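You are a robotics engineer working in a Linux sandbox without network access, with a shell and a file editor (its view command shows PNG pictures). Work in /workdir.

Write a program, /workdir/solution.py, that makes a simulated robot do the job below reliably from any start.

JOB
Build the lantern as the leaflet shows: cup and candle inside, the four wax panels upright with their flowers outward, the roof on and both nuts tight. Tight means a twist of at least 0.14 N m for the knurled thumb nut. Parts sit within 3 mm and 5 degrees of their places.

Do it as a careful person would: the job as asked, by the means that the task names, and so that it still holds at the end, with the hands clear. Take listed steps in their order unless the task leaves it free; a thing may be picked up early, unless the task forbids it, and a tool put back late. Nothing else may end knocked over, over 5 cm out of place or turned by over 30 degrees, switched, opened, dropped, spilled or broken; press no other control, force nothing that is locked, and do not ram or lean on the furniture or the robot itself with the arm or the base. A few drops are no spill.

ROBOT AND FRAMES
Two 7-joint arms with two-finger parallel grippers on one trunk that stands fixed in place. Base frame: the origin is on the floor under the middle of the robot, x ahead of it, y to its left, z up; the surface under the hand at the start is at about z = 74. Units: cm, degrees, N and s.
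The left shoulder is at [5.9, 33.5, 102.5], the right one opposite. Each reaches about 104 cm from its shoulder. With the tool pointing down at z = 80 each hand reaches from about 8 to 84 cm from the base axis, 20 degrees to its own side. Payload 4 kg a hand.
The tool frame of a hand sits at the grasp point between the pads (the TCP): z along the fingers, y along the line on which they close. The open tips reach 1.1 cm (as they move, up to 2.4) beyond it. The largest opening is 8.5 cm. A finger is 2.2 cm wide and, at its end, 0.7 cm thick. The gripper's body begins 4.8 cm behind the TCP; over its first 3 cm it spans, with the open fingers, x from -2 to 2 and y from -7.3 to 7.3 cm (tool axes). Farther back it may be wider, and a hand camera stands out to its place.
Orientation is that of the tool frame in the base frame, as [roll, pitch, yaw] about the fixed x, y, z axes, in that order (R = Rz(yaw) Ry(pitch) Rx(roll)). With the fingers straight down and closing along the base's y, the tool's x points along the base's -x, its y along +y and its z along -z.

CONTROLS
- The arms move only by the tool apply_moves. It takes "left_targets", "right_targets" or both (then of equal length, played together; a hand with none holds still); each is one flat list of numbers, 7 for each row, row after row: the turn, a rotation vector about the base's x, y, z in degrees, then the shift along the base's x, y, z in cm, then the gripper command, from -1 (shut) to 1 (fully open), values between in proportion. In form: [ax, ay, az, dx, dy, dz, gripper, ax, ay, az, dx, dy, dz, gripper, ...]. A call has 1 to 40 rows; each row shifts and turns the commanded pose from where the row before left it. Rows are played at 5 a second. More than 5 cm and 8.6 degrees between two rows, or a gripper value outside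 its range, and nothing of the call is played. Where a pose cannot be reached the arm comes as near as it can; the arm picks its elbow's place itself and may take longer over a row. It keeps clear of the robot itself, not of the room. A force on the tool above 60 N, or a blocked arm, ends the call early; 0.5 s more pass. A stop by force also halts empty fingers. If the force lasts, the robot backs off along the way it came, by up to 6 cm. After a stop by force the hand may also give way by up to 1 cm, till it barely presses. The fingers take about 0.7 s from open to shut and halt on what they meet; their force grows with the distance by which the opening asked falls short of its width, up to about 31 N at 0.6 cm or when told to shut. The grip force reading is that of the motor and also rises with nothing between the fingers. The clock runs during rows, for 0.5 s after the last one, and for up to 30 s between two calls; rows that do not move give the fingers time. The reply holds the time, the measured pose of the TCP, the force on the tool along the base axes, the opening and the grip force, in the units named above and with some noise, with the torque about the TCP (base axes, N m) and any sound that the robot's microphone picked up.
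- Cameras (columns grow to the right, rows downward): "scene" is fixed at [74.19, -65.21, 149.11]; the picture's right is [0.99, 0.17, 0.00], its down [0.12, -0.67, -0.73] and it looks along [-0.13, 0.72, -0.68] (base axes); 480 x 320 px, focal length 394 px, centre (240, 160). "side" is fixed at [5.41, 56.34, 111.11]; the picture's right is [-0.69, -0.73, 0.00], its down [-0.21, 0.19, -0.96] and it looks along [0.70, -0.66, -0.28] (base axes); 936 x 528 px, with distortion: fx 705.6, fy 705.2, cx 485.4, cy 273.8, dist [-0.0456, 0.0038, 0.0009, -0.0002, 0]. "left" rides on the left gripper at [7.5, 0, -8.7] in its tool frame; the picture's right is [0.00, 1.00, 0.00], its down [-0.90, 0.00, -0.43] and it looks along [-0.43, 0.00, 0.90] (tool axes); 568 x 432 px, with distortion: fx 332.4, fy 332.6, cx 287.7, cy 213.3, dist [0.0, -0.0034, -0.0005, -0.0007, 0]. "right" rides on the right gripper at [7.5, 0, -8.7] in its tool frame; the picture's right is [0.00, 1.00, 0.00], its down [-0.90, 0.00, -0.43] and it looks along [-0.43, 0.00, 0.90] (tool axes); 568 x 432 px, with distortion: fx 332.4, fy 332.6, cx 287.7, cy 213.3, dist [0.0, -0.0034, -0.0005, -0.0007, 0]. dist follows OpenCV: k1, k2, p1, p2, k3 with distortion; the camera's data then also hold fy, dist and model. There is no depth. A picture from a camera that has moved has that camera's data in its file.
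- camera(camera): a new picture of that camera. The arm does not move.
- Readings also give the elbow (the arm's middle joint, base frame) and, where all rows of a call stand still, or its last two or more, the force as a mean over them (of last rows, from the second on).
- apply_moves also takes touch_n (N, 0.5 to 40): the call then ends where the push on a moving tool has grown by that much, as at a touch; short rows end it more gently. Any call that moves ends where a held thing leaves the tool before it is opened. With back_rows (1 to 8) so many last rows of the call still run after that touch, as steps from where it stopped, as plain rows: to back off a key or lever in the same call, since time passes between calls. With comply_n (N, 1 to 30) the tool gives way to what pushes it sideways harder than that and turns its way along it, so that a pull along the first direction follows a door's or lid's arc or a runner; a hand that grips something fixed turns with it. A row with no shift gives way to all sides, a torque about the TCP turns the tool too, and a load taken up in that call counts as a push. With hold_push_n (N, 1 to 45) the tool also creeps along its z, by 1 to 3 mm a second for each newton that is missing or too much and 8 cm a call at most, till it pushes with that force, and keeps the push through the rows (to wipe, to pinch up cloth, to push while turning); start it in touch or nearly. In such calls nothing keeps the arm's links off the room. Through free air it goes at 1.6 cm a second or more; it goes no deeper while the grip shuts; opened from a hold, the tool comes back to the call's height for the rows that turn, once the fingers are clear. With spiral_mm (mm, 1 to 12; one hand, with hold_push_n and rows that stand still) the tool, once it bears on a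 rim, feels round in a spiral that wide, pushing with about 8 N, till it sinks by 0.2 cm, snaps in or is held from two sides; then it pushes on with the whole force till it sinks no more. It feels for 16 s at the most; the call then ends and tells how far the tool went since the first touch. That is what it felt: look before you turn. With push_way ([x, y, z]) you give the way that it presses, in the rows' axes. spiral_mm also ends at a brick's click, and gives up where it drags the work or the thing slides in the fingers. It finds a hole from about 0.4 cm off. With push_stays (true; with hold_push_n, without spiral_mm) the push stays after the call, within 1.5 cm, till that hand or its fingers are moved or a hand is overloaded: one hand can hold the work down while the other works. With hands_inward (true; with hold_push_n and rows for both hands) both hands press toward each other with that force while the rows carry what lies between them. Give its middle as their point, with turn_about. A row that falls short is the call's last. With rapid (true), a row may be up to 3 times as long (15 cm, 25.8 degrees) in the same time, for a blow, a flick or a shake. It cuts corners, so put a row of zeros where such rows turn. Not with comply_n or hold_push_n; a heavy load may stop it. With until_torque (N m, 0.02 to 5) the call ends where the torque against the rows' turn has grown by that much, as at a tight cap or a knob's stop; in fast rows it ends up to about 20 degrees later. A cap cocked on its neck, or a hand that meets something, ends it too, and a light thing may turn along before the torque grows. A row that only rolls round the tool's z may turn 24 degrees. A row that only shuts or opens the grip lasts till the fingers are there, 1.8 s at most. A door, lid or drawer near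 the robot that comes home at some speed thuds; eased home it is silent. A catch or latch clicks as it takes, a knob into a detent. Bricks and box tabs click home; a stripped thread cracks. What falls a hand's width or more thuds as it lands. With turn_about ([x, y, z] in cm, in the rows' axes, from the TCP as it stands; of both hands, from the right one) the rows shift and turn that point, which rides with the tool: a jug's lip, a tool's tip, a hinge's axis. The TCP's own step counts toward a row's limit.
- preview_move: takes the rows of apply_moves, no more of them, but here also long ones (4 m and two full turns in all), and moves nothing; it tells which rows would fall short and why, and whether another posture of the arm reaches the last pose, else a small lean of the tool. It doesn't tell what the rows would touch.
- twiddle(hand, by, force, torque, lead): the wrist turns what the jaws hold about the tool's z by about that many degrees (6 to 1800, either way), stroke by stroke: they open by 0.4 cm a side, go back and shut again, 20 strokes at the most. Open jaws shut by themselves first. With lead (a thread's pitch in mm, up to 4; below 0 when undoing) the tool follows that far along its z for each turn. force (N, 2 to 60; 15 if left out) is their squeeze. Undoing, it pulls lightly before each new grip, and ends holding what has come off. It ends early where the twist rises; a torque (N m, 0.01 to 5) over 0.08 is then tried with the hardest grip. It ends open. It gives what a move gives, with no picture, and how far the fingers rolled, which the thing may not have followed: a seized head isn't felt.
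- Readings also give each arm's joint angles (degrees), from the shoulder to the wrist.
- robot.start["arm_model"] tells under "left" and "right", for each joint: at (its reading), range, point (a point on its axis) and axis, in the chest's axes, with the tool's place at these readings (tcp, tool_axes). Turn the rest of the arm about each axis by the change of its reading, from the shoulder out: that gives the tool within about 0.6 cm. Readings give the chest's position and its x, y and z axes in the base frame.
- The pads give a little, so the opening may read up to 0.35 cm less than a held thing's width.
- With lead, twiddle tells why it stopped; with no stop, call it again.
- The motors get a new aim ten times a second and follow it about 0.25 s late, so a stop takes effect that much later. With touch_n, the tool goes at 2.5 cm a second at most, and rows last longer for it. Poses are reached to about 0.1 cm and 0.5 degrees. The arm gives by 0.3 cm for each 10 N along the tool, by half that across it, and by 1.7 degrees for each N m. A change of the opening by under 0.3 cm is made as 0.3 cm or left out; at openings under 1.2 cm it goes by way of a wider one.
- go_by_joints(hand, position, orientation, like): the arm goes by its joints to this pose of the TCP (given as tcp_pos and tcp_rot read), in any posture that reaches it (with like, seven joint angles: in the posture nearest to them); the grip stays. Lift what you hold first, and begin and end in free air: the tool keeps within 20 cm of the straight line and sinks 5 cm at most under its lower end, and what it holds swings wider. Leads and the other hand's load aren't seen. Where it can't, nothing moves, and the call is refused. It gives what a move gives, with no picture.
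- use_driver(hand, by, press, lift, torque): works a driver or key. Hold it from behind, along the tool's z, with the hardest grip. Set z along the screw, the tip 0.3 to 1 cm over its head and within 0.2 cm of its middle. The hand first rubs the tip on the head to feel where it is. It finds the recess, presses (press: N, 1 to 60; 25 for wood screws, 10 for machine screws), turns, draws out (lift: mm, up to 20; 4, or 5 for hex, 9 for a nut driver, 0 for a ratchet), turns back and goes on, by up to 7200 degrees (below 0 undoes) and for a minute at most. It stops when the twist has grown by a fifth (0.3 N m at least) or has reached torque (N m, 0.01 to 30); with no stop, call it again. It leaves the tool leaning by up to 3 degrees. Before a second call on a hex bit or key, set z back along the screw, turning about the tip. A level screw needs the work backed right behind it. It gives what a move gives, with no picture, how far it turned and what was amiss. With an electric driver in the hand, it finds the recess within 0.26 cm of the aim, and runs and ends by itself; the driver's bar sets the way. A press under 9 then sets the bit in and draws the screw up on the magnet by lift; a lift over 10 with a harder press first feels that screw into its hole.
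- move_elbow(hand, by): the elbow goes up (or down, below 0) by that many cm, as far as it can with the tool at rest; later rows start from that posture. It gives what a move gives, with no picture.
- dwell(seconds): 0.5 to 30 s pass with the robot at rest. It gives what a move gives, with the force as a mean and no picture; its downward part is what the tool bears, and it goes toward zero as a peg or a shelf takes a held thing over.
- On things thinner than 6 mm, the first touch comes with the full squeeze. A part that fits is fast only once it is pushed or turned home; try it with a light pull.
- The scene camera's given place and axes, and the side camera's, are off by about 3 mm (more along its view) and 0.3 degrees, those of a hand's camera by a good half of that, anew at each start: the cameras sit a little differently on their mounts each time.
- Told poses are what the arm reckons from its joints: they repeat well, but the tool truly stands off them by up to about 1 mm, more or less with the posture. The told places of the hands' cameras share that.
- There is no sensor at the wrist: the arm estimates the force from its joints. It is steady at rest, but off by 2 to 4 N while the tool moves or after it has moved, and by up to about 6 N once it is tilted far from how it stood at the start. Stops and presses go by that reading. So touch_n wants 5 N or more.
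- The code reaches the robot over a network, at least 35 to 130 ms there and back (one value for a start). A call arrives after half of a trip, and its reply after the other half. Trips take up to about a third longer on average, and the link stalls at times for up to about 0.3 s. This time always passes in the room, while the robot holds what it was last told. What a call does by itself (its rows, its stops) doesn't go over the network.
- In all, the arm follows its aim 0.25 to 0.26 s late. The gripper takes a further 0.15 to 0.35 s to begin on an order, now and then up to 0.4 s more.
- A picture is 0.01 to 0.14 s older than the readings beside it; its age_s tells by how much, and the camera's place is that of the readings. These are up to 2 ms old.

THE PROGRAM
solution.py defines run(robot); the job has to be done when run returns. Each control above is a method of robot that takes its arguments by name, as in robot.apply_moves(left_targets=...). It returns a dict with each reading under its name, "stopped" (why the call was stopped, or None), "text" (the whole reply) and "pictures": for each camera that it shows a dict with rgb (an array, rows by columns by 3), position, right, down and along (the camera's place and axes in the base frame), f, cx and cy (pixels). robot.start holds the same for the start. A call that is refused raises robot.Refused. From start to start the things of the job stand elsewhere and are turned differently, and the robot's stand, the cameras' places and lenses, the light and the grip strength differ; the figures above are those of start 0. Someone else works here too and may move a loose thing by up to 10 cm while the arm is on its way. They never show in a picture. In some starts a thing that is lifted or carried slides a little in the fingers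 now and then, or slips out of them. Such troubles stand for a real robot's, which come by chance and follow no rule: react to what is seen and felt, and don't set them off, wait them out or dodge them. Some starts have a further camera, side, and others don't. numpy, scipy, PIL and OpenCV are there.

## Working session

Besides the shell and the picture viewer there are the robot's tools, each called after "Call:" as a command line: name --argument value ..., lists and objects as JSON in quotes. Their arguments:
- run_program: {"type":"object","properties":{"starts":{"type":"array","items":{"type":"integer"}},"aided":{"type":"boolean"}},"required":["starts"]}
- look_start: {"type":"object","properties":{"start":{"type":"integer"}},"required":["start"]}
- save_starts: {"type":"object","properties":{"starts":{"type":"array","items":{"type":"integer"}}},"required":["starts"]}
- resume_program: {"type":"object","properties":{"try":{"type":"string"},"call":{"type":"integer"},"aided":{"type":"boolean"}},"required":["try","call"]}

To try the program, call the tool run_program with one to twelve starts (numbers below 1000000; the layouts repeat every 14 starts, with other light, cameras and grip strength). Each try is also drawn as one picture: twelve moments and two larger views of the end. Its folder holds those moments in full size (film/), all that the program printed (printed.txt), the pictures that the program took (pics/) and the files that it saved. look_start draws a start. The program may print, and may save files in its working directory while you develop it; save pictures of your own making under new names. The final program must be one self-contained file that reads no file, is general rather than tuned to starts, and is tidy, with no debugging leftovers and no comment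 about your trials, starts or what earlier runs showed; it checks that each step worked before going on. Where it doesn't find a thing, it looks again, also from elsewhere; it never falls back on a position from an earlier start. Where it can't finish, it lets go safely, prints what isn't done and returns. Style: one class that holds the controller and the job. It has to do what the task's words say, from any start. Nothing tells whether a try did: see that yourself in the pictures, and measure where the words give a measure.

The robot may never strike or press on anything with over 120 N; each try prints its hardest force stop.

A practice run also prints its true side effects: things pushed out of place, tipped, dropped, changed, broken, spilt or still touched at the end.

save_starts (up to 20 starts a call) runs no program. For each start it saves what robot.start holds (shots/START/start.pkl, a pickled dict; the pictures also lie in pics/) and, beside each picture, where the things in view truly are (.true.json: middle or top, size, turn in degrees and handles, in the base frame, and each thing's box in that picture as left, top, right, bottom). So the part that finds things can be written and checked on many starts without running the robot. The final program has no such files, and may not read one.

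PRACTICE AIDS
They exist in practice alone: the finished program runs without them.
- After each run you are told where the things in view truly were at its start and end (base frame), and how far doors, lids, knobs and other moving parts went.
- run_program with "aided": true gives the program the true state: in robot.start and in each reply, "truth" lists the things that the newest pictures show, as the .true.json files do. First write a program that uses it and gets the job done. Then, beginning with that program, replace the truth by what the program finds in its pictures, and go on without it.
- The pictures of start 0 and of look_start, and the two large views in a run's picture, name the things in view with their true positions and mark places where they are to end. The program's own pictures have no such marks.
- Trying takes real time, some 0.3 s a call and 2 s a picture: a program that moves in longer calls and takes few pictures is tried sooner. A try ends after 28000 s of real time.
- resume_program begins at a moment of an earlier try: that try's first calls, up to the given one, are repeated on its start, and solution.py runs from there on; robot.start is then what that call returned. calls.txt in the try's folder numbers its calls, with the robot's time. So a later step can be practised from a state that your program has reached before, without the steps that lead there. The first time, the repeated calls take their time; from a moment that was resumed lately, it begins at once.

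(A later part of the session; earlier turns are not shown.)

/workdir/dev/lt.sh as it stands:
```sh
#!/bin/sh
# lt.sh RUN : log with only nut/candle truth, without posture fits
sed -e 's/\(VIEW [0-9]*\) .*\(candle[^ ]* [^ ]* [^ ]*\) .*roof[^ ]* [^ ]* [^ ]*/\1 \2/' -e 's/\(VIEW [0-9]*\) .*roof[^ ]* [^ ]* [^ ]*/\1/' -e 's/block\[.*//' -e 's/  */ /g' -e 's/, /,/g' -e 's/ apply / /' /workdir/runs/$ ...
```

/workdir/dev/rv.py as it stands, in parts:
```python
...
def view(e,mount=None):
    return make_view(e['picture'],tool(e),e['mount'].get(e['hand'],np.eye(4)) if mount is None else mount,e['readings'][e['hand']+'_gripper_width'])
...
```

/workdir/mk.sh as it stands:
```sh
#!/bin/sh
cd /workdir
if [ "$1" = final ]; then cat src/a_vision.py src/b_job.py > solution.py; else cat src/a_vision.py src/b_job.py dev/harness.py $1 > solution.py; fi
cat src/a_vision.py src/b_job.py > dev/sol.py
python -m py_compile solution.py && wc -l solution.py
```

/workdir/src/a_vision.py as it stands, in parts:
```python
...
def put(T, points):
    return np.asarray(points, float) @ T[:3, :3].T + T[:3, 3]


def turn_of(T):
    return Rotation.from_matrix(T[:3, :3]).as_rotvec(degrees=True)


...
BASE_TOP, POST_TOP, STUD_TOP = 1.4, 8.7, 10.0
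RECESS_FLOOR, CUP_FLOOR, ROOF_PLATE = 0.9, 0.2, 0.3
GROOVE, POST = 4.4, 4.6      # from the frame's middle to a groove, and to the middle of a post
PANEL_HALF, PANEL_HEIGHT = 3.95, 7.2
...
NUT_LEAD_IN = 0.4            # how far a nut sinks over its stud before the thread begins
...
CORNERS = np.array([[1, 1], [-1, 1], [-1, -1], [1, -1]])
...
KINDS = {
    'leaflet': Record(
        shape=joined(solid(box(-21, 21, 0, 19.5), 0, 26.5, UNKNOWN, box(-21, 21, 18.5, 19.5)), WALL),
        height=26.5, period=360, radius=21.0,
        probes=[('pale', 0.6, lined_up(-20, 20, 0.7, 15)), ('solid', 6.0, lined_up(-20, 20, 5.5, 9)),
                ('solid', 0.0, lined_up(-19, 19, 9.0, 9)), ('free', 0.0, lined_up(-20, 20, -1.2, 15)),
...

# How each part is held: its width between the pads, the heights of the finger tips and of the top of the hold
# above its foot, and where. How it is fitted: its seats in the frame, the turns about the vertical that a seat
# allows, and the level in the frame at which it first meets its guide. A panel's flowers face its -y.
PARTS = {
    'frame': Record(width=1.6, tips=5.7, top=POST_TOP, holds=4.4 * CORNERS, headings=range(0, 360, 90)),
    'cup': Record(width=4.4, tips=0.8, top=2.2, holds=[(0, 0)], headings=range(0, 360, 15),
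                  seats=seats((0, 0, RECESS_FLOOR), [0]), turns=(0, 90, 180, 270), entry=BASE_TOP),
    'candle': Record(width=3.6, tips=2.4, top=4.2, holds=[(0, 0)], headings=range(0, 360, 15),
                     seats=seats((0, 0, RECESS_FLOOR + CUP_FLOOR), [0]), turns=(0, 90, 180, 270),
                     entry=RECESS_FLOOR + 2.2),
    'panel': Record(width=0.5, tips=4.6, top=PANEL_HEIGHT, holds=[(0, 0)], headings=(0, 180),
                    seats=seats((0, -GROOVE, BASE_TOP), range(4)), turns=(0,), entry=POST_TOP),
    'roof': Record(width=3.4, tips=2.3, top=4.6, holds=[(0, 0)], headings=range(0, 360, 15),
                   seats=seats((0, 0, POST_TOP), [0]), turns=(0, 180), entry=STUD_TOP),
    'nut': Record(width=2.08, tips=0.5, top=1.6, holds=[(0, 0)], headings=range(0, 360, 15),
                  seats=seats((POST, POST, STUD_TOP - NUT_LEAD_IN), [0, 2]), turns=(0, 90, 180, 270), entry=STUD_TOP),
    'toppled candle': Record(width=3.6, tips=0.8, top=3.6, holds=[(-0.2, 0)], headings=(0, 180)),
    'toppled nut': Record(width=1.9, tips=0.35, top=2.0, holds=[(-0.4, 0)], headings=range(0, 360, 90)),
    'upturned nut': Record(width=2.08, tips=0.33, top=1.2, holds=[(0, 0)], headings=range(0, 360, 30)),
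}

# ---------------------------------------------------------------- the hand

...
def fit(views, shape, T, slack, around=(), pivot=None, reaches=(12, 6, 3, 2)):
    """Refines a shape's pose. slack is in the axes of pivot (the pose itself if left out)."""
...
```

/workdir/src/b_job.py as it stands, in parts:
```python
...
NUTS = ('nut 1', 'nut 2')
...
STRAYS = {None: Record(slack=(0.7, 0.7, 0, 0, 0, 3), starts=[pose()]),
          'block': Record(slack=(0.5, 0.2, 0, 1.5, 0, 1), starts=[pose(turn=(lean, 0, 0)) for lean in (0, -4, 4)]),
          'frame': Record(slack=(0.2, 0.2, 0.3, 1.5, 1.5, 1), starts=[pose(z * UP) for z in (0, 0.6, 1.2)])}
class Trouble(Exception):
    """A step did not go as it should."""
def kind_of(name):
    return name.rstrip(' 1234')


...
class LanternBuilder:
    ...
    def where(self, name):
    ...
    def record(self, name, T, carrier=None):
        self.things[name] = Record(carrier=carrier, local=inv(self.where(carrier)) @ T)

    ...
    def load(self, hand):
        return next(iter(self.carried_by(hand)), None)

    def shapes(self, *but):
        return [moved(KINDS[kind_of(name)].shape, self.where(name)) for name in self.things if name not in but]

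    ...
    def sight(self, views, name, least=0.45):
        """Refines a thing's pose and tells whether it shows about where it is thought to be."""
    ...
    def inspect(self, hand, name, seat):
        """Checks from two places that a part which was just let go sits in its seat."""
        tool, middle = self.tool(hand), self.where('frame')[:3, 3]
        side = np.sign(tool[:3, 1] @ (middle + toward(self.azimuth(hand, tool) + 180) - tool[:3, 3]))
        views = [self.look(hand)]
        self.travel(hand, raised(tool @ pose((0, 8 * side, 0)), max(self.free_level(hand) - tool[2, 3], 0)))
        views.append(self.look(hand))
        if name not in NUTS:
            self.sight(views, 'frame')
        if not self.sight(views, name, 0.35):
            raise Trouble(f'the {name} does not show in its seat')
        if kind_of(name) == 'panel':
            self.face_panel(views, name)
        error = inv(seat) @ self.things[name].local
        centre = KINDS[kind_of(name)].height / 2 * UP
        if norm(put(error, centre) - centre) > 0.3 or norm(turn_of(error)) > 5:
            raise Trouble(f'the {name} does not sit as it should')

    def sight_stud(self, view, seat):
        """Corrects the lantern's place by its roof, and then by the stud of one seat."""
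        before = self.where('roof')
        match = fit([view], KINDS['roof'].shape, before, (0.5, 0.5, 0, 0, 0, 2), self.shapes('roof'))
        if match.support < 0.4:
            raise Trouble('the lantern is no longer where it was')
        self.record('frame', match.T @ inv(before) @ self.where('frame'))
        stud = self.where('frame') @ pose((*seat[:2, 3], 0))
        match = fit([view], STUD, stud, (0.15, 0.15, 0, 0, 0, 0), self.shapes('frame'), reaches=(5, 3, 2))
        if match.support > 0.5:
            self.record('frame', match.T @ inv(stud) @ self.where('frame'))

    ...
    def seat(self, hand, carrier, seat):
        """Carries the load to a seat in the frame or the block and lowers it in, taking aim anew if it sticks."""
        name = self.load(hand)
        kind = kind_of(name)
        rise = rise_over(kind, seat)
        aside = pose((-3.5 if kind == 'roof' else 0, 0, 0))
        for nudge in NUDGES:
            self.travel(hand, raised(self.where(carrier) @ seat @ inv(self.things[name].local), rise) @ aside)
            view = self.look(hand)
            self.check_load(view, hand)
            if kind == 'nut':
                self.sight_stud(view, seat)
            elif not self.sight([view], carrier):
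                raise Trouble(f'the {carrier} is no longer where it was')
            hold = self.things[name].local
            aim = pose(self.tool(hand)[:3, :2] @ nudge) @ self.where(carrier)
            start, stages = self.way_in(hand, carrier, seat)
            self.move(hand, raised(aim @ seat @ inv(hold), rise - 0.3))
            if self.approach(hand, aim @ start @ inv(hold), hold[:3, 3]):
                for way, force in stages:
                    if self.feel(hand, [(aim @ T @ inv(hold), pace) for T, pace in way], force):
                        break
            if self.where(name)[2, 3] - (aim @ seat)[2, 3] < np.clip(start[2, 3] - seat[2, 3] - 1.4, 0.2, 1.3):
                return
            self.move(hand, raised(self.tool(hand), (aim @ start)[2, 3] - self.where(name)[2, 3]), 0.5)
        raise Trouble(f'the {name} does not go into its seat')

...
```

View /tmp/a.png

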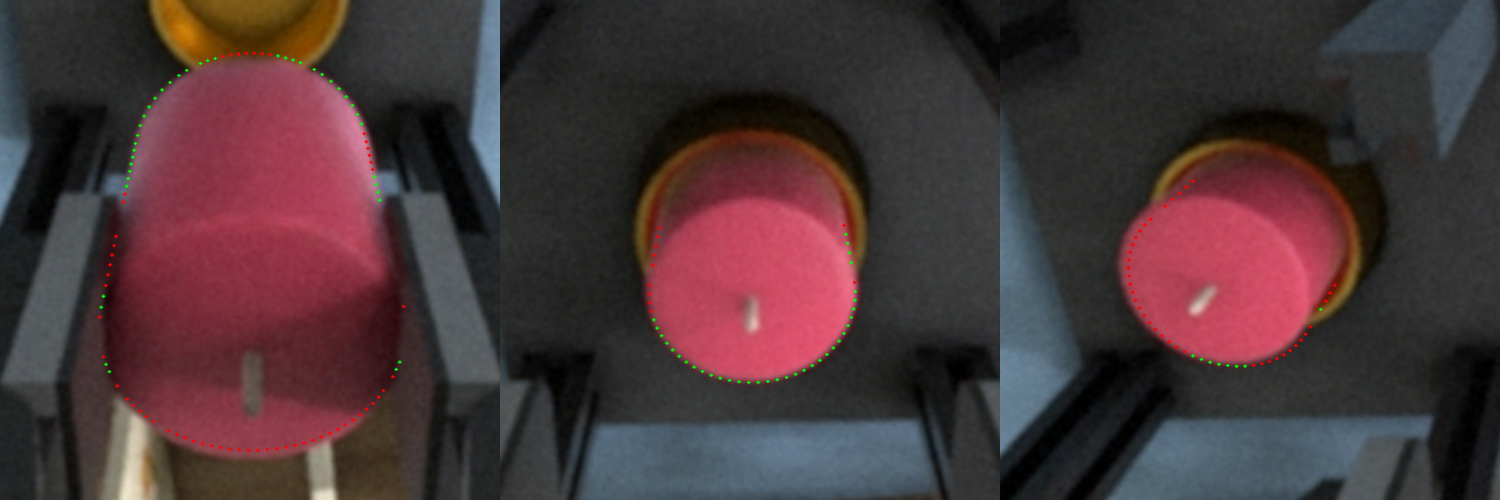

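```bash
cd /workdir && dev/lt.sh 019_start239 | cut -c1-190 | grep -B8 -A22 "! pick" | grep -v "fit panel" | head -48; dev/lt.sh 019_start241 | cut -c1-190 | tac | grep -m1 -B26 "> seat" | tac | grep "TOUCH\|fit\|VIEW"
```

```text
 > let_go right nut 1
 #265 r n1 t633.3 p[70.75,-20.11,77.01] r[179.8,-10.0,14.9] F[-0.4,-0.1,0.1] w3.67 g0.1 J3,7 -2.6,2.5 
 #266 r n6 t635.2 p[70.02,-20.21,80.89] r[179.8,-10.0,14.9] F[-0.6,0.2,-1.3] w3.67 g0.1 J3,7 -2.7,2.5 
 > install ['nut 1']
 > pick right nut 1 <[ 71. -20. 76.89] y15.0 t0.0>
 #267 r n13 t638.4 p[70.98,-20.04,81.07] r[-179.7,-0.1,14.8] F[-0.4,0.1,-1.7] w3.67 g0.0 J3,7 -2.2,2.8 
 #268 VIEW 59 candle[57.4,-1.6,77.8]y-95 nut[64.1,-16.8,74.8]y-15 nut[50.8,-1.9,83.8]y-36 
 fit nut sup 0.00 n 56 d [0. 0. 0.] r [0. 0. 0.] -> <[ 71. -20. 74.] y-0.0 t0.0>
 ! pick: the nut 1 is no longer where it was
 ! install: the nut 1 is no longer where it was
 > survey
 #269 r n16 t642.5 p[46.82,-33.51,104.11] r[-179.8,0.2,0.2] F[-0.7,0.2,-1.4] w3.67 g0.2 J3,7 0.6,1.4 
 #270 l n1 t644.1 p[46.81,33.5,104.0] r[-179.9,0.1,0.2] F[-0.1,-0.5,0.3] w8.53 g0.1 J3,7 2.5,1.2 
 #271 l n9 t646.5 p[51.9,13.92,106.01] r[-180.0,-12.2,-23.0] F[0.2,0.1,-0.1] w8.53 g0.0 J3,7 -7.7,-1.7 
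 #272 VIEW 60 candle[57.4,-1.6,77.8]y-95 nut[64.1,-16.8,74.8]y-15 nut[50.8,-1.9,83.8]y-36 
 #273 l n9 t649.1 p[72.44,11.94,106.0] r[179.8,-25.0,-18.0] F[-1.0,-0.7,-1.1] w8.53 g0.1 J3,7 -4.7,-1.1 
 #274 VIEW 61 candle[57.4,-1.6,77.8]y-95 nut[64.1,-16.8,74.8]y-15 nut[50.8,-1.9,83.8]y-36 leaflet[89.6,14.3,87.3]y-42 
 #275 l n13 t652.5 p[46.77,33.47,104.0] r[-179.9,0.0,0.0] F[-0.4,-0.1,0.8] w8.53 g0.0 J3,7 1.1,1.1 
 #276 r n1 t654.0 p[46.83,-33.51,104.1] r[-179.8,0.2,0.2] F[-0.7,0.1,-1.3] w8.53 g0.1 J3,7 0.6,1.4 
 #277 r n9 t656.5 p[53.99,-14.08,106.0] r[179.9,-12.1,21.9] F[-0.9,0.4,0.0] w8.53 g0.1 J3,7 -8.6,-2.4 
 #278 VIEW 62 candle[57.4,-1.6,77.8]y-95 nut[64.1,-16.8,74.8]y-15 nut[50.8,-1.9,83.8]y-36 
 #279 r n11 t659.5 p[79.15,-13.86,106.01] r[180.0,-25.1,15.1] F[-1.6,1.1,0.4] w8.53 g0.0 J3,7 -4.6,-0.8 
 #280 VIEW 63 candle[57.4,-1.6,77.8]y-95 nut[64.1,-16.8,74.8]y-15 nut[50.8,-1.9,83.8]y-36 
 > find_dropped 4 recs nut 1
 #281 r n22 t666.1 p[63.98,-16.75,90.92] r[179.8,0.1,-104.3] F[-0.9,0.1,0.2] w8.53 g0.1 J3,7 17.2,-111.7 
 #282 VIEW 64 candle[57.4,-1.6,77.8]y-95 nut[64.1,-16.8,74.8]y-15 nut[50.8,-1.9,83.8]y-36 
 #283 r n19 t670.7 p[63.98,-16.64,91.01] r[180.0,0.0,16.0] F[-1.1,-0.6,-0.4] w8.53 g0.1 J3,7 -9.6,-4.1 
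 #284 VIEW 65 candle[57.4,-1.6,77.8]y-95 nut[64.1,-16.8,74.8]y-15 nut[50.8,-1.9,83.8]y-36 
 #285 r n19 t675.3 p[63.99,-16.93,91.02] r[180.0,0.1,136.3] F[-1.1,0.0,0.1] w8.53 g0.1 J3,7 -37.2,103.7 
 #286 VIEW 66 candle[57.4,-1.6,77.8]y-95 nut[64.1,-16.8,74.8]y-15 nut[50.8,-1.9,83.8]y-36 
 POSTURE nut sup 0.88 <[ 64.02 -16.76 74. ] y17.0 t0.0>
 #260 VIEW 59 candle[58.8,0.0,77.8]y38 nut[65.1,-1.4,86.9]y120t1 nut[52.3,1.5,83.8]y-3 
 fit nut sup 0.81 n 86 d [ 0. -0.01 0.12] r [-0. 0. -0.] -> <[65.08 -1.36 86.12] y31.8 t0.2>
 fit nut sup 0.81 n 86 d [ 0. -0.01 0.72] r [-0. -0. -0.] -> <[65.08 -1.36 86.12] y31.8 t0.2>
 fit nut sup 0.17 n 60 d [-0.04 0.06 0.27] r [0. 0. 0.] -> <[65.04 -1.3 85.07] y31.8 t0.2>
 fit nut sup 0.78 n 87 d [-0.08 -0.06 -0. ] r [-0.19 0.32 -0. ] -> <[64.99 -1.42 86. ] y31.8 t0.2>
 fit other sup 0.96 n 16 d [ 0.06 -0.06 -0. ] r [ 0. 0. -0.] -> <[64.92 -1.47 74. ] y121.9 t0.0>
 #265 r n11 t605.4 p[64.97,-1.44,86.79] r[179.8,-0.2,31.8] F[0.2,0.6,2.8] w2.07 g28.2 J3,7 -7.2,1.0 TOUCH L<[64.92 -1.49 83.84] y31.8 t0.2>
 #268 VIEW 60 candle[58.8,0.0,77.8]y38 nut[65.0,-1.5,86.8]y120t1 nut[52.3,1.5,83.8]y-3 
 fit nut sup 0.81 n 87 d [ 0. -0. 0.] r [ 0. -0. -0.] -> <[64.91 -1.51 85.94] y31.8 t0.1>
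 fit nut sup 0.81 n 87 d [-0. -0. 0.6] r [ 0. -0. -0.] -> <[64.91 -1.51 85.94] y31.8 t0.1>
 fit nut sup 0.14 n 61 d [-0.02 0.03 0.15] r [ 0. 0. -0.] -> <[64.89 -1.47 84.89] y31.8 t0.1>
 fit nut sup 0.81 n 85 d [-0. -0. 0.] r [-0.17 0.27 -0. ] -> <[64.91 -1.51 85.94] y31.8 t0.4>
 fit other sup 0.88 n 20 d [ 0.03 -0.08 -0. ] r [ 0. 0. -0.] -> <[64.88 -1.52 74. ] y121.9 t0.0>
 #273 r n12 t614.6 p[64.91,-1.5,86.52] r[179.9,-0.6,31.8] F[0.1,-2.3,2.9] w2.07 g28.2 J3,7 -7.1,1.0 TOUCH L<[64.88 -1.54 83.57] y31.8 t0.1>
```

```bash
cd /workdir && python - <<'E'
a=open('src/a_vision.py').read()
i=a.index("# How each part is held"); j=a.index("    'toppled candle': Record(width")
a=a[:i]+'''# How each part is held: its width between the pads, the heights of the finger tips and of the top of the hold
# above its foot, and where. How it is fitted: its seats in the frame, the turns about the vertical that a seat
# allows, the level in the frame at which it first meets its guide, how far short of its seat it may be let go,
# and how far off its seat it may then seem. A panel's flowers face its -y.
PARTS = {
    'frame': Record(width=1.6, tips=5.7, top=POST_TOP, holds=4.4 * CORNERS, headings=range(0, 360, 90)),
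    'cup': Record(width=4.4, tips=0.8, top=2.2, holds=[(0, 0)], headings=range(0, 360, 15),
                  seats=seats((0, 0, RECESS_FLOOR), [0]), turns=(0, 90, 180, 270),
                  entry=BASE_TOP, short=0.28, leeway=0.45),
    'candle': Record(width=3.6, tips=2.4, top=4.2, holds=[(0, 0)], headings=range(0, 360, 15),
                     seats=seats((0, 0, RECESS_FLOOR + CUP_FLOOR), [0]), turns=(0, 90, 180, 270),
                     entry=RECESS_FLOOR + 2.2, short=0.9, leeway=0.55),
    'panel': Record(width=0.5, tips=4.6, top=PANEL_HEIGHT, holds=[(0, 0)], headings=(0, 180),
                    seats=seats((0, -GROOVE, BASE_TOP), range(4)), turns=(0,),
                    entry=POST_TOP, short=1.0, leeway=0.3),
    'roof': Record(width=3.4, tips=2.3, top=4.6, holds=[(0, 0)], headings=range(0, 360, 15),
                   seats=seats((0, 0, POST_TOP), [0]), turns=(0, 180),
                   entry=STUD_TOP, short=0.3, leeway=0.35),
    'nut': Record(width=2.08, tips=0.5, top=1.6, holds=[(0, 0)], headings=range(0, 360, 15),
                  seats=seats((POST, POST, STUD_TOP - NUT_LEAD_IN), [0, 2]), turns=(0, 90, 180, 270),
                  entry=STUD_TOP, short=0.2, leeway=0.35),
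'''+a[j:]
open('src/a_vision.py','w').write(a)
b=open('src/b_job.py').read()
def cut(a,z,new):
    global b
    i=b.index(a); j=b.index(z,i); b=b[:i]+new+b[j:]
b=b.replace("""        if name not in NUTS:
            self.sight(views, 'frame')
""","""        self.sight_carrier(views, 'frame')
""")
b=b.replace("if norm(put(error, centre) - centre) > 0.3 or","if norm(put(error, centre) - centre) > PARTS[kind_of(name)].leeway or")
cut("    def sight_stud(self","        stud = self.where('frame') @ pose",'''    def sight_carrier(self, views, name):
        """Refines the pose of the block or the frame, which goes by its roof once that is on."""
        marker = 'roof' if name == 'frame' and 'roof' in self.done else name
        before = self.where(marker)
        match = fit(views, KINDS[marker].shape, before, STRAYS[None].slack, self.shapes(marker))
        if match.support < 0.4:
            raise Trouble(f'the {name} is no longer where it was')
        self.record(name, match.T @ inv(before) @ self.where(name))

    def sight_stud(self, view, seat):
        """Corrects the frame's place by the stud of one seat."""
''')
cut("            if kind == 'nut':\n                self.sight_stud","            hold = self.things[name].local\n            aim","""            self.sight_carrier([view], carrier)
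            if kind == 'nut':
                self.sight_stud(view, seat)
""")
b=b.replace("< np.clip(start[2, 3] - seat[2, 3] - 1.4, 0.2, 1.3):","< PARTS[kind].short:")
open('src/b_job.py','w').write(b)
E
./mk.sh; grep -h -A8 "> inspect" runs/019*/log.txt | grep "fit frame" | awk '{print $4}' | sort -n | head -5 | tr '\n' ' '; echo; cd dev; cat > t_roofin.py <<'E'
from rv import *
import re
for d in sorted(glob.glob('/workdir/runs/019*')):
    V=load(d.split('/')[-1]); L=open(d+'/log.txt').read(); out=[]
    for m in re.finditer(r'> inspect \w+ (nut \d|roof).*?VIEW (\d+)',L,re.S):
        a=int(m.group(2)); e=V[a]; views=[view(x) for x in V[a:a+2]]
        if m.group(1)=='roof':
            r=fit(views,KINDS['frame'].shape,e['things']['frame'],STRAYS[None].slack,shapes(e,'frame')); out.append(f'F{r.support:.2f}/{r.count}'); continue
        r=fit(views,KINDS['roof'].shape,e['things']['roof'],STRAYS[None].slack,shapes(e,'roof'))
        D=r.T@inv(e['things']['roof']); seat=D@e['things'][m.group(1)]
        n=fit(views,KINDS['nut'].shape,seat,(.2,.2,.3,1.5,1.5,0),shapes(e,m.group(1)))
        out.append(f'R{r.support:.2f} turn{turn_of(D)[2]:.1f} nut{norm((n.T-seat)[:3,3]):.2f}')
    print(d[-3:],*out)
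E
python t_roofin.py
```

```text
1526 solution.py
0.54 0.59 0.61 0.62 0.62 
232 F0.81/223 R0.92 turn0.0 nut0.08 R0.83 turn-0.4 nut0.10
233 F0.85/230 R0.85 turn-0.2 nut0.10 R0.76 turn-0.0 nut0.20
234 F0.83/229 R0.74 turn0.0 nut0.09 R0.78 turn0.1 nut0.10
235 F0.83/222 R0.79 turn-0.2 nut0.22 R0.77 turn0.0 nut0.14
236 F0.72/218 R0.75 turn-0.5 nut0.06 R0.76 turn1.9 nut0.10 R0.84 turn0.7 nut0.07
237 F0.81/225 R0.59 turn0.2 nut0.08 R0.82 turn-0.4 nut0.15
238 F0.81/217 R0.81 turn-0.2 nut0.05 R0.74 turn0.2 nut0.11
239 F0.79/229 R0.76 turn-0.3 nut0.07 R0.76 turn0.2 nut0.07
240 F0.85/233 R0.86 turn0.2 nut0.18 R0.91 turn0.0 nut0.06
241 F0.76/222 R0.76 turn-0.0 nut0.14 R0.73 turn0.1 nut0.17
242 F0.78/228 R0.68 turn0.1 nut0.06 R0.81 turn0.2 nut0.14
243 F0.80/229 R0.85 turn0.1 nut0.03 R0.79 turn-0.1 nut0.09
```

```bash
cd /workdir; ls; wc -l src/*.py; cat mk.sh
```

```text
__pycache__
dev
mk.sh
pics
runs
shots
solution.py
src
start0
tools_list.py
  618 src/a_vision.py
  810 src/b_job.py
 1428 total
#!/bin/sh
cd /workdir
if [ "$1" = final ]; then cat src/a_vision.py src/b_job.py > solution.py; else cat src/a_vision.py src/b_job.py dev/harness.py $1 > solution.py; fi
cat src/a_vision.py src/b_job.py > dev/sol.py
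python -m py_compile solution.py && wc -l solution.py
```

```bash
cd /workdir; cat src/b_job.py | sed -n 1,420p
```

```text
# ---------------------------------------------------------------- the controller and the job

HANDS = ('left', 'right')
WRIST = 30.95           # from the TCP back to the wrist's centre
ARM_REACH = 72.0        # from the shoulder to the wrist's centre, short of a straight arm
WORK_REACH = 69.3       # the same seen from above, with the hand upright over the frame
HAND_ROOM = 20.0        # between the hands
HIGH = 106.0            # a height of the TCP at which the hand passes over everything
FINGER_PLAY = 0.8       # between a pad and a part as the hand comes down
TOUCH = 7.0             # the rise in force that counts as a touch
NUT_PITCH = 1.0         # mm
SNUG, TIGHT = 0.15, 0.22    # N m; the job asks for 0.14
NUDGES = ((0, 0), (0, 0), (0.12, 0), (-0.12, 0), (0, 0.12), (0, -0.12))     # of the aim, try after try
LEANS = (0, 10, 20, 30, 40, 50, 60) # of the hand, to reach far things
TIPPING_LEAN = 55       # of the hand that takes a fallen part; it sets it down leaning the other way
SETBACKS = 12           # after so many the job is given up
PANELS = ('panel 1', 'panel 2', 'panel 3', 'panel 4')
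NUTS = ('nut 1', 'nut 2')
STEPS = (('cup',), ('candle',), PANELS, ('roof',), NUTS)

# Where the hands look from, in rounds: the distance and bearing from the shoulder, and the lean.
LOOKOUTS = ({'left': ((50, -23, 12), (70, -18, 25)), 'right': ((52, 22, 12), (76, 15, 25))},
            {'left': ((48, -48, 5), (56, -4, 15), (76, -32, 32)), 'right': ((46, 45, 5), (62, -3, 20), (74, 30, 32))})

# By what carries a thing: how far it may stray from where it is thought to be, and the poses to try first.
STRAYS = {None: Record(slack=(0.7, 0.7, 0, 0, 0, 3), starts=[pose()]),
          'block': Record(slack=(0.5, 0.2, 0, 1.5, 0, 1), starts=[pose(turn=(lean, 0, 0)) for lean in (0, -4, 4)]),
          'frame': Record(slack=(0.2, 0.2, 0.3, 1.5, 1.5, 1), starts=[pose(z * UP) for z in (0, 0.6, 1.2)])}


class Trouble(Exception):
    """A step did not go as it should."""


def kind_of(name):
    return name.rstrip(' 1234')


def other_hand(hand):
    return HANDS[1 - HANDS.index(hand)]


def raised(T, height):
    return pose(height * UP) @ T


def drawn_back(tool, way):
    return tool @ pose((0, 0, -way))


def straight(start, goal, pace, swing=0.0):
    """Poses from one to another, pace cm apart at most; swing is their turn about the vertical."""
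    shift = (goal - start)[:3, 3]
    rest = turn_of(pose(turn=-swing * UP) @ goal @ inv(start))
    count = int(np.ceil(max(norm(shift) / pace, (abs(swing) + norm(rest)) / min(8.0, 8.0 * pace), 1)))
    return [pose(start[:3, 3] + share * shift, share * swing * UP) @ pose(turn=share * rest) @ pose(-start[:3, 3])
            @ start for share in np.linspace(0, 1, count + 1)]


def footprint(kind):
    """Points that cover the place which a kind of part takes on the table."""
    rim = square_ring(5.8, 5.8, 8) if kind in ('frame', 'roof') else circle(KINDS[kind].radius, count=12)
    return at_height(np.r_[rim, 0.66 * rim, 0.33 * rim], 0)


def rise_over(kind, seat):
    """How high above its seat a part is carried."""
    return max(PARTS[kind].entry, POST_TOP) + 2.0 - seat[2, 3]


def cheapest(ways):
    return min(ways, key=itemgetter(0))


class LanternBuilder:
    def __init__(self, robot):
        self.robot = robot
        self.readings = dict(robot.start)
        chest = np.array(robot.start['chest position'])
        self.shoulder = {hand: chest + robot.start['arm_model'][hand]['point'][1] for hand in HANDS}
        self.home = {hand: downward((*(self.shoulder[hand][:2] + (41, 0)), HIGH - 2), 0) for hand in HANDS}
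        self.finger_order = {hand: 1.0 for hand in HANDS}
        self.mount = {}         # hand: the correction of its camera's told pose
        self.calibrated = set()     # the hands whose correction was refined over the frame
        self.things = {}        # name: what carries it (None, a hand or a thing) and its pose on that
        self.origin = {}        # kind: the same for the place outside the frame from which one was last taken
        self.table = None       # the lines that bound the table
        self.done = []

    # ------------------------------------------------------------ the arms

    def order(self, control, **arguments):
        """Calls a control, keeps its readings and tells why it stopped, if it did."""
        reply = getattr(self.robot, control)(**arguments)
        self.readings.update(reply)
        return reply['stopped']

    def tool(self, hand):
        T = pose(self.readings[hand + '_tcp_pos'])
        T[:3, :3] = Rotation.from_euler('xyz', self.readings[hand + '_tcp_rot'], degrees=True).as_matrix()
        return T

    def opening(self, hand):
        return self.readings[hand + '_gripper_width']

    def azimuth(self, hand, T):
        return bearing(T[:3, 3] - self.shoulder[hand])

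    def spin(self, hand, T):
        """About how far the last joint is turned in a pose."""
        return wrap(bearing(T[:3, 0]) - self.azimuth(hand, T))

    def swing(self, hand, start, goal, joint=0.0):
        """The turn about the vertical between two poses that the last joint, now about there, allows."""
        spin = joint + wrap(self.spin(hand, start) - joint)
        return self.spin(hand, goal) - spin + wrap(self.azimuth(hand, goal) - self.azimuth(hand, start))

    def span(self, hand, T):
        return norm(T[:2, 3] - self.shoulder[hand][:2])

    def to_wrist(self, hand, T):
        return T[:3, 3] - WRIST * T[:3, 2] - self.shoulder[hand]

    def reaches(self, hand, *poses):
        """Whether a hand gets to these poses while the other one waits."""
        waiting = self.home[other_hand(hand)][:2, 3]
        return all(36 < norm(self.to_wrist(hand, T)) <= ARM_REACH and norm(T[:2, 3] - waiting) > HAND_ROOM
                   for T in poses)

    def crew(self, T, radius=0.0):
        """The hands that can work all round a place, out to a radius."""
        return {hand for hand in HANDS if 35 + radius < self.span(hand, T) < WORK_REACH - radius
                and norm((T - self.home[other_hand(hand)])[:2, 3]) > HAND_ROOM + radius}

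    def within_reach(self, hand, T):
        """The pose, drawn in toward the shoulder if it lies too far out."""
        wrist = self.to_wrist(hand, T)
        excess = norm(wrist[:2]) - np.sqrt((ARM_REACH + 0.4) ** 2 - wrist[2] ** 2)
        return pose(-max(excess, 0) * toward(bearing(wrist))) @ T

    def rows(self, hand, *ways):
        """The rows that lead through ways of poses."""
        return [[*turn_of(after @ inv(before)), *(after - before)[:3, 3], self.finger_order[hand]]
                for way in ways for before, after in zip(way, way[1:])]

    def still(self, hand):
        return [[0.0] * 6 + [self.finger_order[hand]]]

    def play(self, hand, rows, **options):
        """Plays rows and tells whether a touch that was asked for ended them."""
        for first in range(0, len(rows), 40):
            targets = [float(number) for row in rows[first:first + 40] for number in row]
            stopped = self.order('apply_moves', **{hand + '_targets': targets}, **options)
            name = self.load(hand)
            if name and self.opening(hand) < PARTS[kind_of(name)].width - 0.35:
                del self.things[name]
                raise Trouble(f'the {name} slipped out of the fingers')
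            if stopped and 'touch_n' in options:
                return True
            if stopped:
                raise Trouble(stopped)
        return False

    def move(self, hand, goal, pace=2.0, **options):
        return self.play(hand, self.rows(hand, straight(self.tool(hand), goal, pace)), **options)

    def feel(self, hand, way, force=TOUCH):
        """Goes along a way of (pose, pace) until something resists; tells whether it did."""
        starts = [self.tool(hand)] + [T for T, _ in way]
        lines = [straight(start, goal, pace) for start, (goal, pace) in zip(starts, way)]
        return self.play(hand, self.rows(hand, *lines), touch_n=force)

    def set_fingers(self, hand, opening):
        order = min(2 * opening / FULL_OPENING - 1, 1.0)
        if order != self.finger_order[hand]:
            self.finger_order[hand] = order
            self.play(hand, self.still(hand))

    def travel(self, hand, goal, level=None):
        """Goes up to a level, over to the goal and down, turning the way that the last joint allows."""
        start, goal = self.tool(hand), self.within_reach(hand, goal)
        level = self.free_level(hand) if level is None else level
        up, over = [self.within_reach(hand, raised(T, max(level - T[2, 3], 0))) for T in (start, goal)]
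        joint = self.readings[hand + '_joint angles'][6] * (1 if hand == 'right' else -1)
        across = [self.within_reach(hand, T) for T in straight(up, over, 3.5, self.swing(hand, up, over, joint))]
        self.play(hand, self.rows(hand, straight(start, up, 2.5), across, straight(over, goal, 2.5)) + self.still(hand))
        if norm(self.tool(hand)[:3, 3] - goal[:3, 3]) > 2:
            raise Trouble(f'the {hand} hand did not get where it was sent')

    def approach(self, hand, goal, point=(0, 0, 0)):
        """Comes to a pose along the fingers, in steps that take out the arm's error at a point of the tool.

        Tells whether it got there without touching anything.
        """
        way = 0.8
        touched = self.feel(hand, [(drawn_back(goal, way), 0.5)], TOUCH + 1)
        for step in (0.4, 0.4, 0.0, 0.0):
            error = put(drawn_back(goal, way), point) - put(self.tool(hand), point)
            if touched or (step == 0 and norm(error[:2]) < 0.07):
                break
            row = [0, 0, 0, *(0.6 * error + step * goal[:3, 2]), self.finger_order[hand]]
            touched = self.play(hand, [row], touch_n=TOUCH + 1)
            way -= step
        return not touched

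    def park(self, hand):
        """Puts a hand aside with its elbow up, where it is out of the other hand's way."""
        home = self.home[hand]
        if norm(self.tool(hand)[:3, 3] - home[:3, 3]) > 1:
            self.travel(hand, home)
        if abs(self.readings[hand + '_joint angles'][2]) > 10:
            self.order('go_by_joints', hand=hand, position=home[:3, 3].tolist(), orientation=[180.0, 0.0, 0.0],
                       like=[0.0, 15.0, 0.0, 90.0, 0.0, 75.0, 0.0])

    def park_both(self):
        for hand in sorted(HANDS, key=lambda hand: abs(self.tool(hand)[1, 3])):
            self.park(hand)

    # ------------------------------------------------------------ what is known of the things

    def where(self, name):
        if name is None:
            return np.eye(4)
        if name in HANDS:
            return self.tool(name)
        if name not in self.things:
            raise Trouble(f'the {name} was not found')
        return self.where(self.things[name].carrier) @ self.things[name].local

    def record(self, name, T, carrier=None):
        self.things[name] = Record(carrier=carrier, local=inv(self.where(carrier)) @ T)

    def carried_by(self, carrier):
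        return [name for name, thing in self.things.items() if thing.carrier == carrier]

    def load(self, hand):
        return next(iter(self.carried_by(hand)), None)

    def shapes(self, *but):
        return [moved(KINDS[kind_of(name)].shape, self.where(name)) for name in self.things if name not in but]

    def next_parts(self):
        """The parts of the first step that is not finished."""
        return next(filter(None, ([name for name in step if name not in self.done] for step in STEPS)), [])

    def on_stud(self, name):
        thing = self.things[name]
        return name in NUTS and thing.carrier == 'frame' and norm(STUDS - thing.local[:2, 3], axis=1).min() < 0.4

    def top_of(self, name):
        return self.where(name)[2, 3] + KINDS[kind_of(name)].height

    def free_level(self, hand):
        """The height of the TCP at which the hand and its load pass over the things on the table."""
        load = self.load(hand)
        below = self.tool(hand)[2, 3] - self.where(load)[2, 3] if load else 2.5
        tops = [self.top_of(name) for name in self.things if name not in (load, 'leaflet')]
        return max([TABLE_Z + STUD_TOP, *tops]) + 2.0 + below

    def clearance(self, tool, opening, obstacles):
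        balls = hand_balls(opening)
        return np.min(distance(obstacles, put(tool, balls[:, :3])) - balls[:, 3])

    # ------------------------------------------------------------ looking

    def look(self, hand):
        picture = self.robot.camera(camera=hand)['pictures'][hand]
        return make_view(picture, self.tool(hand), self.mount.get(hand, np.eye(4)), self.opening(hand))

    def look_around(self, hand, T):
        """Views of a place on the table from three sides."""
        views = []
        self.park(other_hand(hand))
        for spin in (-120, 0, 120):
            self.travel(hand, downward((*T[:2, 3], TABLE_Z + 17), self.azimuth(hand, T) + spin))
            self.set_fingers(hand, FULL_OPENING)
            views.append(self.look(hand))
        return views

    def calibrate_roughly(self, views):
        """Finds how a hand's camera sits on its mount from where the pads show, and corrects the views."""
        match = max((fit_mount([view], pads_shape(view.opening), view.tool, np.zeros(6)) for view in views),
                    key=attrgetter('support'))
        mount = match.mount if match.support > 0.5 else pose()
        for view in views:
            view.T = view.T @ mount
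        return mount

    def calibrate(self, hand):
        """Refines how a hand's camera sits on its mount, by looking at the frame."""
        frame = self.where('frame')
        views = self.look_around(hand, frame)
        match = fit_mount(views, KINDS['frame'].shape, frame, STRAYS[None].slack, self.shapes('frame'))
        if match.support < 0.55:
            raise Trouble('the frame is no longer where it was')
        self.mount[hand] = self.mount[hand] @ match.mount
        self.calibrated.add(hand)
        self.record('frame', match.T)

    def sight(self, views, name, least=0.45):
        """Refines a thing's pose and tells whether it shows about where it is thought to be."""
        kind, carrier = KINDS[kind_of(name)], self.things[name].carrier
        slack = np.array(STRAYS[carrier].slack) * [1, 1, 1, 1, 1, kind.period > 0]
        starts = [self.where(name) @ start for start in STRAYS[carrier].starts]
        match = best_fit(views, kind.shape, starts, slack, self.shapes(name))
        if match.support >= least:
            self.record(name, match.T, carrier)
        return match.support >= least

    def likely_places(self, views, name, least):
        """The places on the table that look like a thing and are not taken by another, the best first."""
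        others = self.shapes(name, *self.carried_by(name))
        return [T for score, T in search(views, kind_of(name), (66, 0), 46)
                if score > least and not (others and distance(joined(*others), put(T, [UP]))[0] < 0.7)]

    def find_on_table(self, views, name):
        """Searches the whole table for a thing that stands on it and tells whether it is there."""
        known = dict(self.things)
        for T in self.likely_places(views, name, 0.92 if name == 'leaflet' else 0.73):
            flipped = name in known and known[name].local[:3, 0] @ T[:3, 0] < 0
            self.record(name, T @ pose(turn=180 * flipped * UP))
            if name == 'leaflet' or self.sight(views, name, 0.3):
                return True
        self.things = known
        return False

    def find_dropped(self, views, name):
        """Looks from close by for a part that may have fallen over, and tells whether it is there."""
        kind, around = kind_of(name), self.shapes()
        for T in self.likely_places(views, name, 0.5)[:3]:
            hand = min(HANDS, key=lambda hand: self.span(hand, T))
            close = [altered(view, screens=around) for view in self.look_around(hand, T)]
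            place = search(close, kind, T[:2, 3], 4, 0.2)[0][1][:3, 3]
            posture, match = fit_posture(close, kind, pose(place, self.azimuth(hand, T) * UP), around)
            if match.support > 0.4:
                self.record(name.replace(kind, posture), match.T)
                return True
        return False

    def find_in_frame(self, views, name):
        """Looks for a part at its free seats in the frame."""
        for seat in self.free_seats(name, turns=[0]):
            self.record(name, self.where('frame') @ seat, 'frame')
            if self.sight(views, name) and likeness(views, kind_of(name), self.where(name)) > 0.55:
                return
            del self.things[name]

    def find_panels(self, views, names):
        """Finds the panels that stand in the block."""
        names = iter(names)
        for y in SLOTS:
            poses = [self.where('block') @ pose((0, y, SLOT_FLOOR)) @ lean for lean in STRAYS['block'].starts]
            shares = np.round([likeness(views, 'panel', T) for T in poses], 1)
            if shares.max() > 0.6 and (name := next(names, None)):
                self.record(name, poses[shares.argmax()], 'block')

    def face_panel(self, views, name):
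        """Turns what is known of a panel to agree with the side that has the flowers; tells whether that shows."""
        T = self.where(name)
        (front, front_area), (back, back_area) = [flower_share(views, T, side, self.shapes(name)) for side in (-1, 1)]
        if max(front_area, back_area) < 100:
            return False
        if (front < 0.08) if front_area > back_area else (back > 0.08):
            self.record(name, T @ pose(turn=180 * UP), self.things[name].carrier)
        return True

    def take_stock(self, views):
        """Finds the things anew, except the parts that are fitted, and tells whether none is missing."""
        self.things = {name: self.things[name] for name in ('frame', *self.done) if self.done}
        if not self.find_on_table(views, 'frame'):
            return False
        names = [name for name in ('leaflet', 'block', 'roof', 'cup', 'candle', *NUTS) if name not in self.done]
        panels = [name for name in PANELS if name not in self.done]
        handled = [name for name in self.next_parts() if kind_of(name) in self.origin]
        toppling = [name for name in handled if kind_of(name) in FALLEN]
        beside = [altered(view, screens=self.shapes()) for view in views]
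        for name in names:
            if name not in toppling:
                self.find_on_table(beside, name)
        if 'block' in self.things:
            self.find_panels(views, panels)
        for name in handled:
            if name not in self.things and not (name in toppling and self.find_dropped(beside, name)):
                self.find_in_frame(views, name)
        for name in panels:
            if name in self.things and not self.face_panel(views, name):
                del self.things[name]
        return len(self.things) == 1 + len(self.done + names + panels)

    def survey(self):
        """Looks over the table from above, from more places if something is not found."""
        views = []
        self.park_both()
        for lookouts in LOOKOUTS:
            for hand, places in lookouts.items():
                self.park(other_hand(hand))
                self.set_fingers(hand, FULL_OPENING)
                for reach, angle, lean in places:
                    place = self.shoulder[hand] + reach * toward(angle)
                    self.travel(hand, downward((*place[:2], HIGH), angle, lean), HIGH)
                    views.append(self.look(hand))
                if hand not in self.mount:
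                    self.mount[hand] = self.calibrate_roughly(views[-len(places):])
            if self.take_stock(views):
                break
        self.table = table_outline(views)

    def check_load(self, view, hand):
        """Measures how the load sits between the pads, in which it may have slid down or twisted."""
        name, pads = self.load(hand), self.tool(hand) @ pose((0, 0, 1.2))
        kind, T, around = kind_of(name), self.where(name), self.shapes(name)
        shape, turn = KINDS[kind].shape, {'panel': 0.2, 'roof': 3.0}.get(kind, 0.0)
        slack = (0.05, 0.05, 0, 0.2, 1.5, turn) if kind == 'panel' else (0.2, 0.1, 0, 0.3, 1, turn)
        if kind == 'panel':
            T = fit([view], shape, T, slack, around, pads).T
            slide = panel_slide(view, T)
        else:
            starts = [raised(T, -drop) for drop in (0, 0.6, 1.2)]
```

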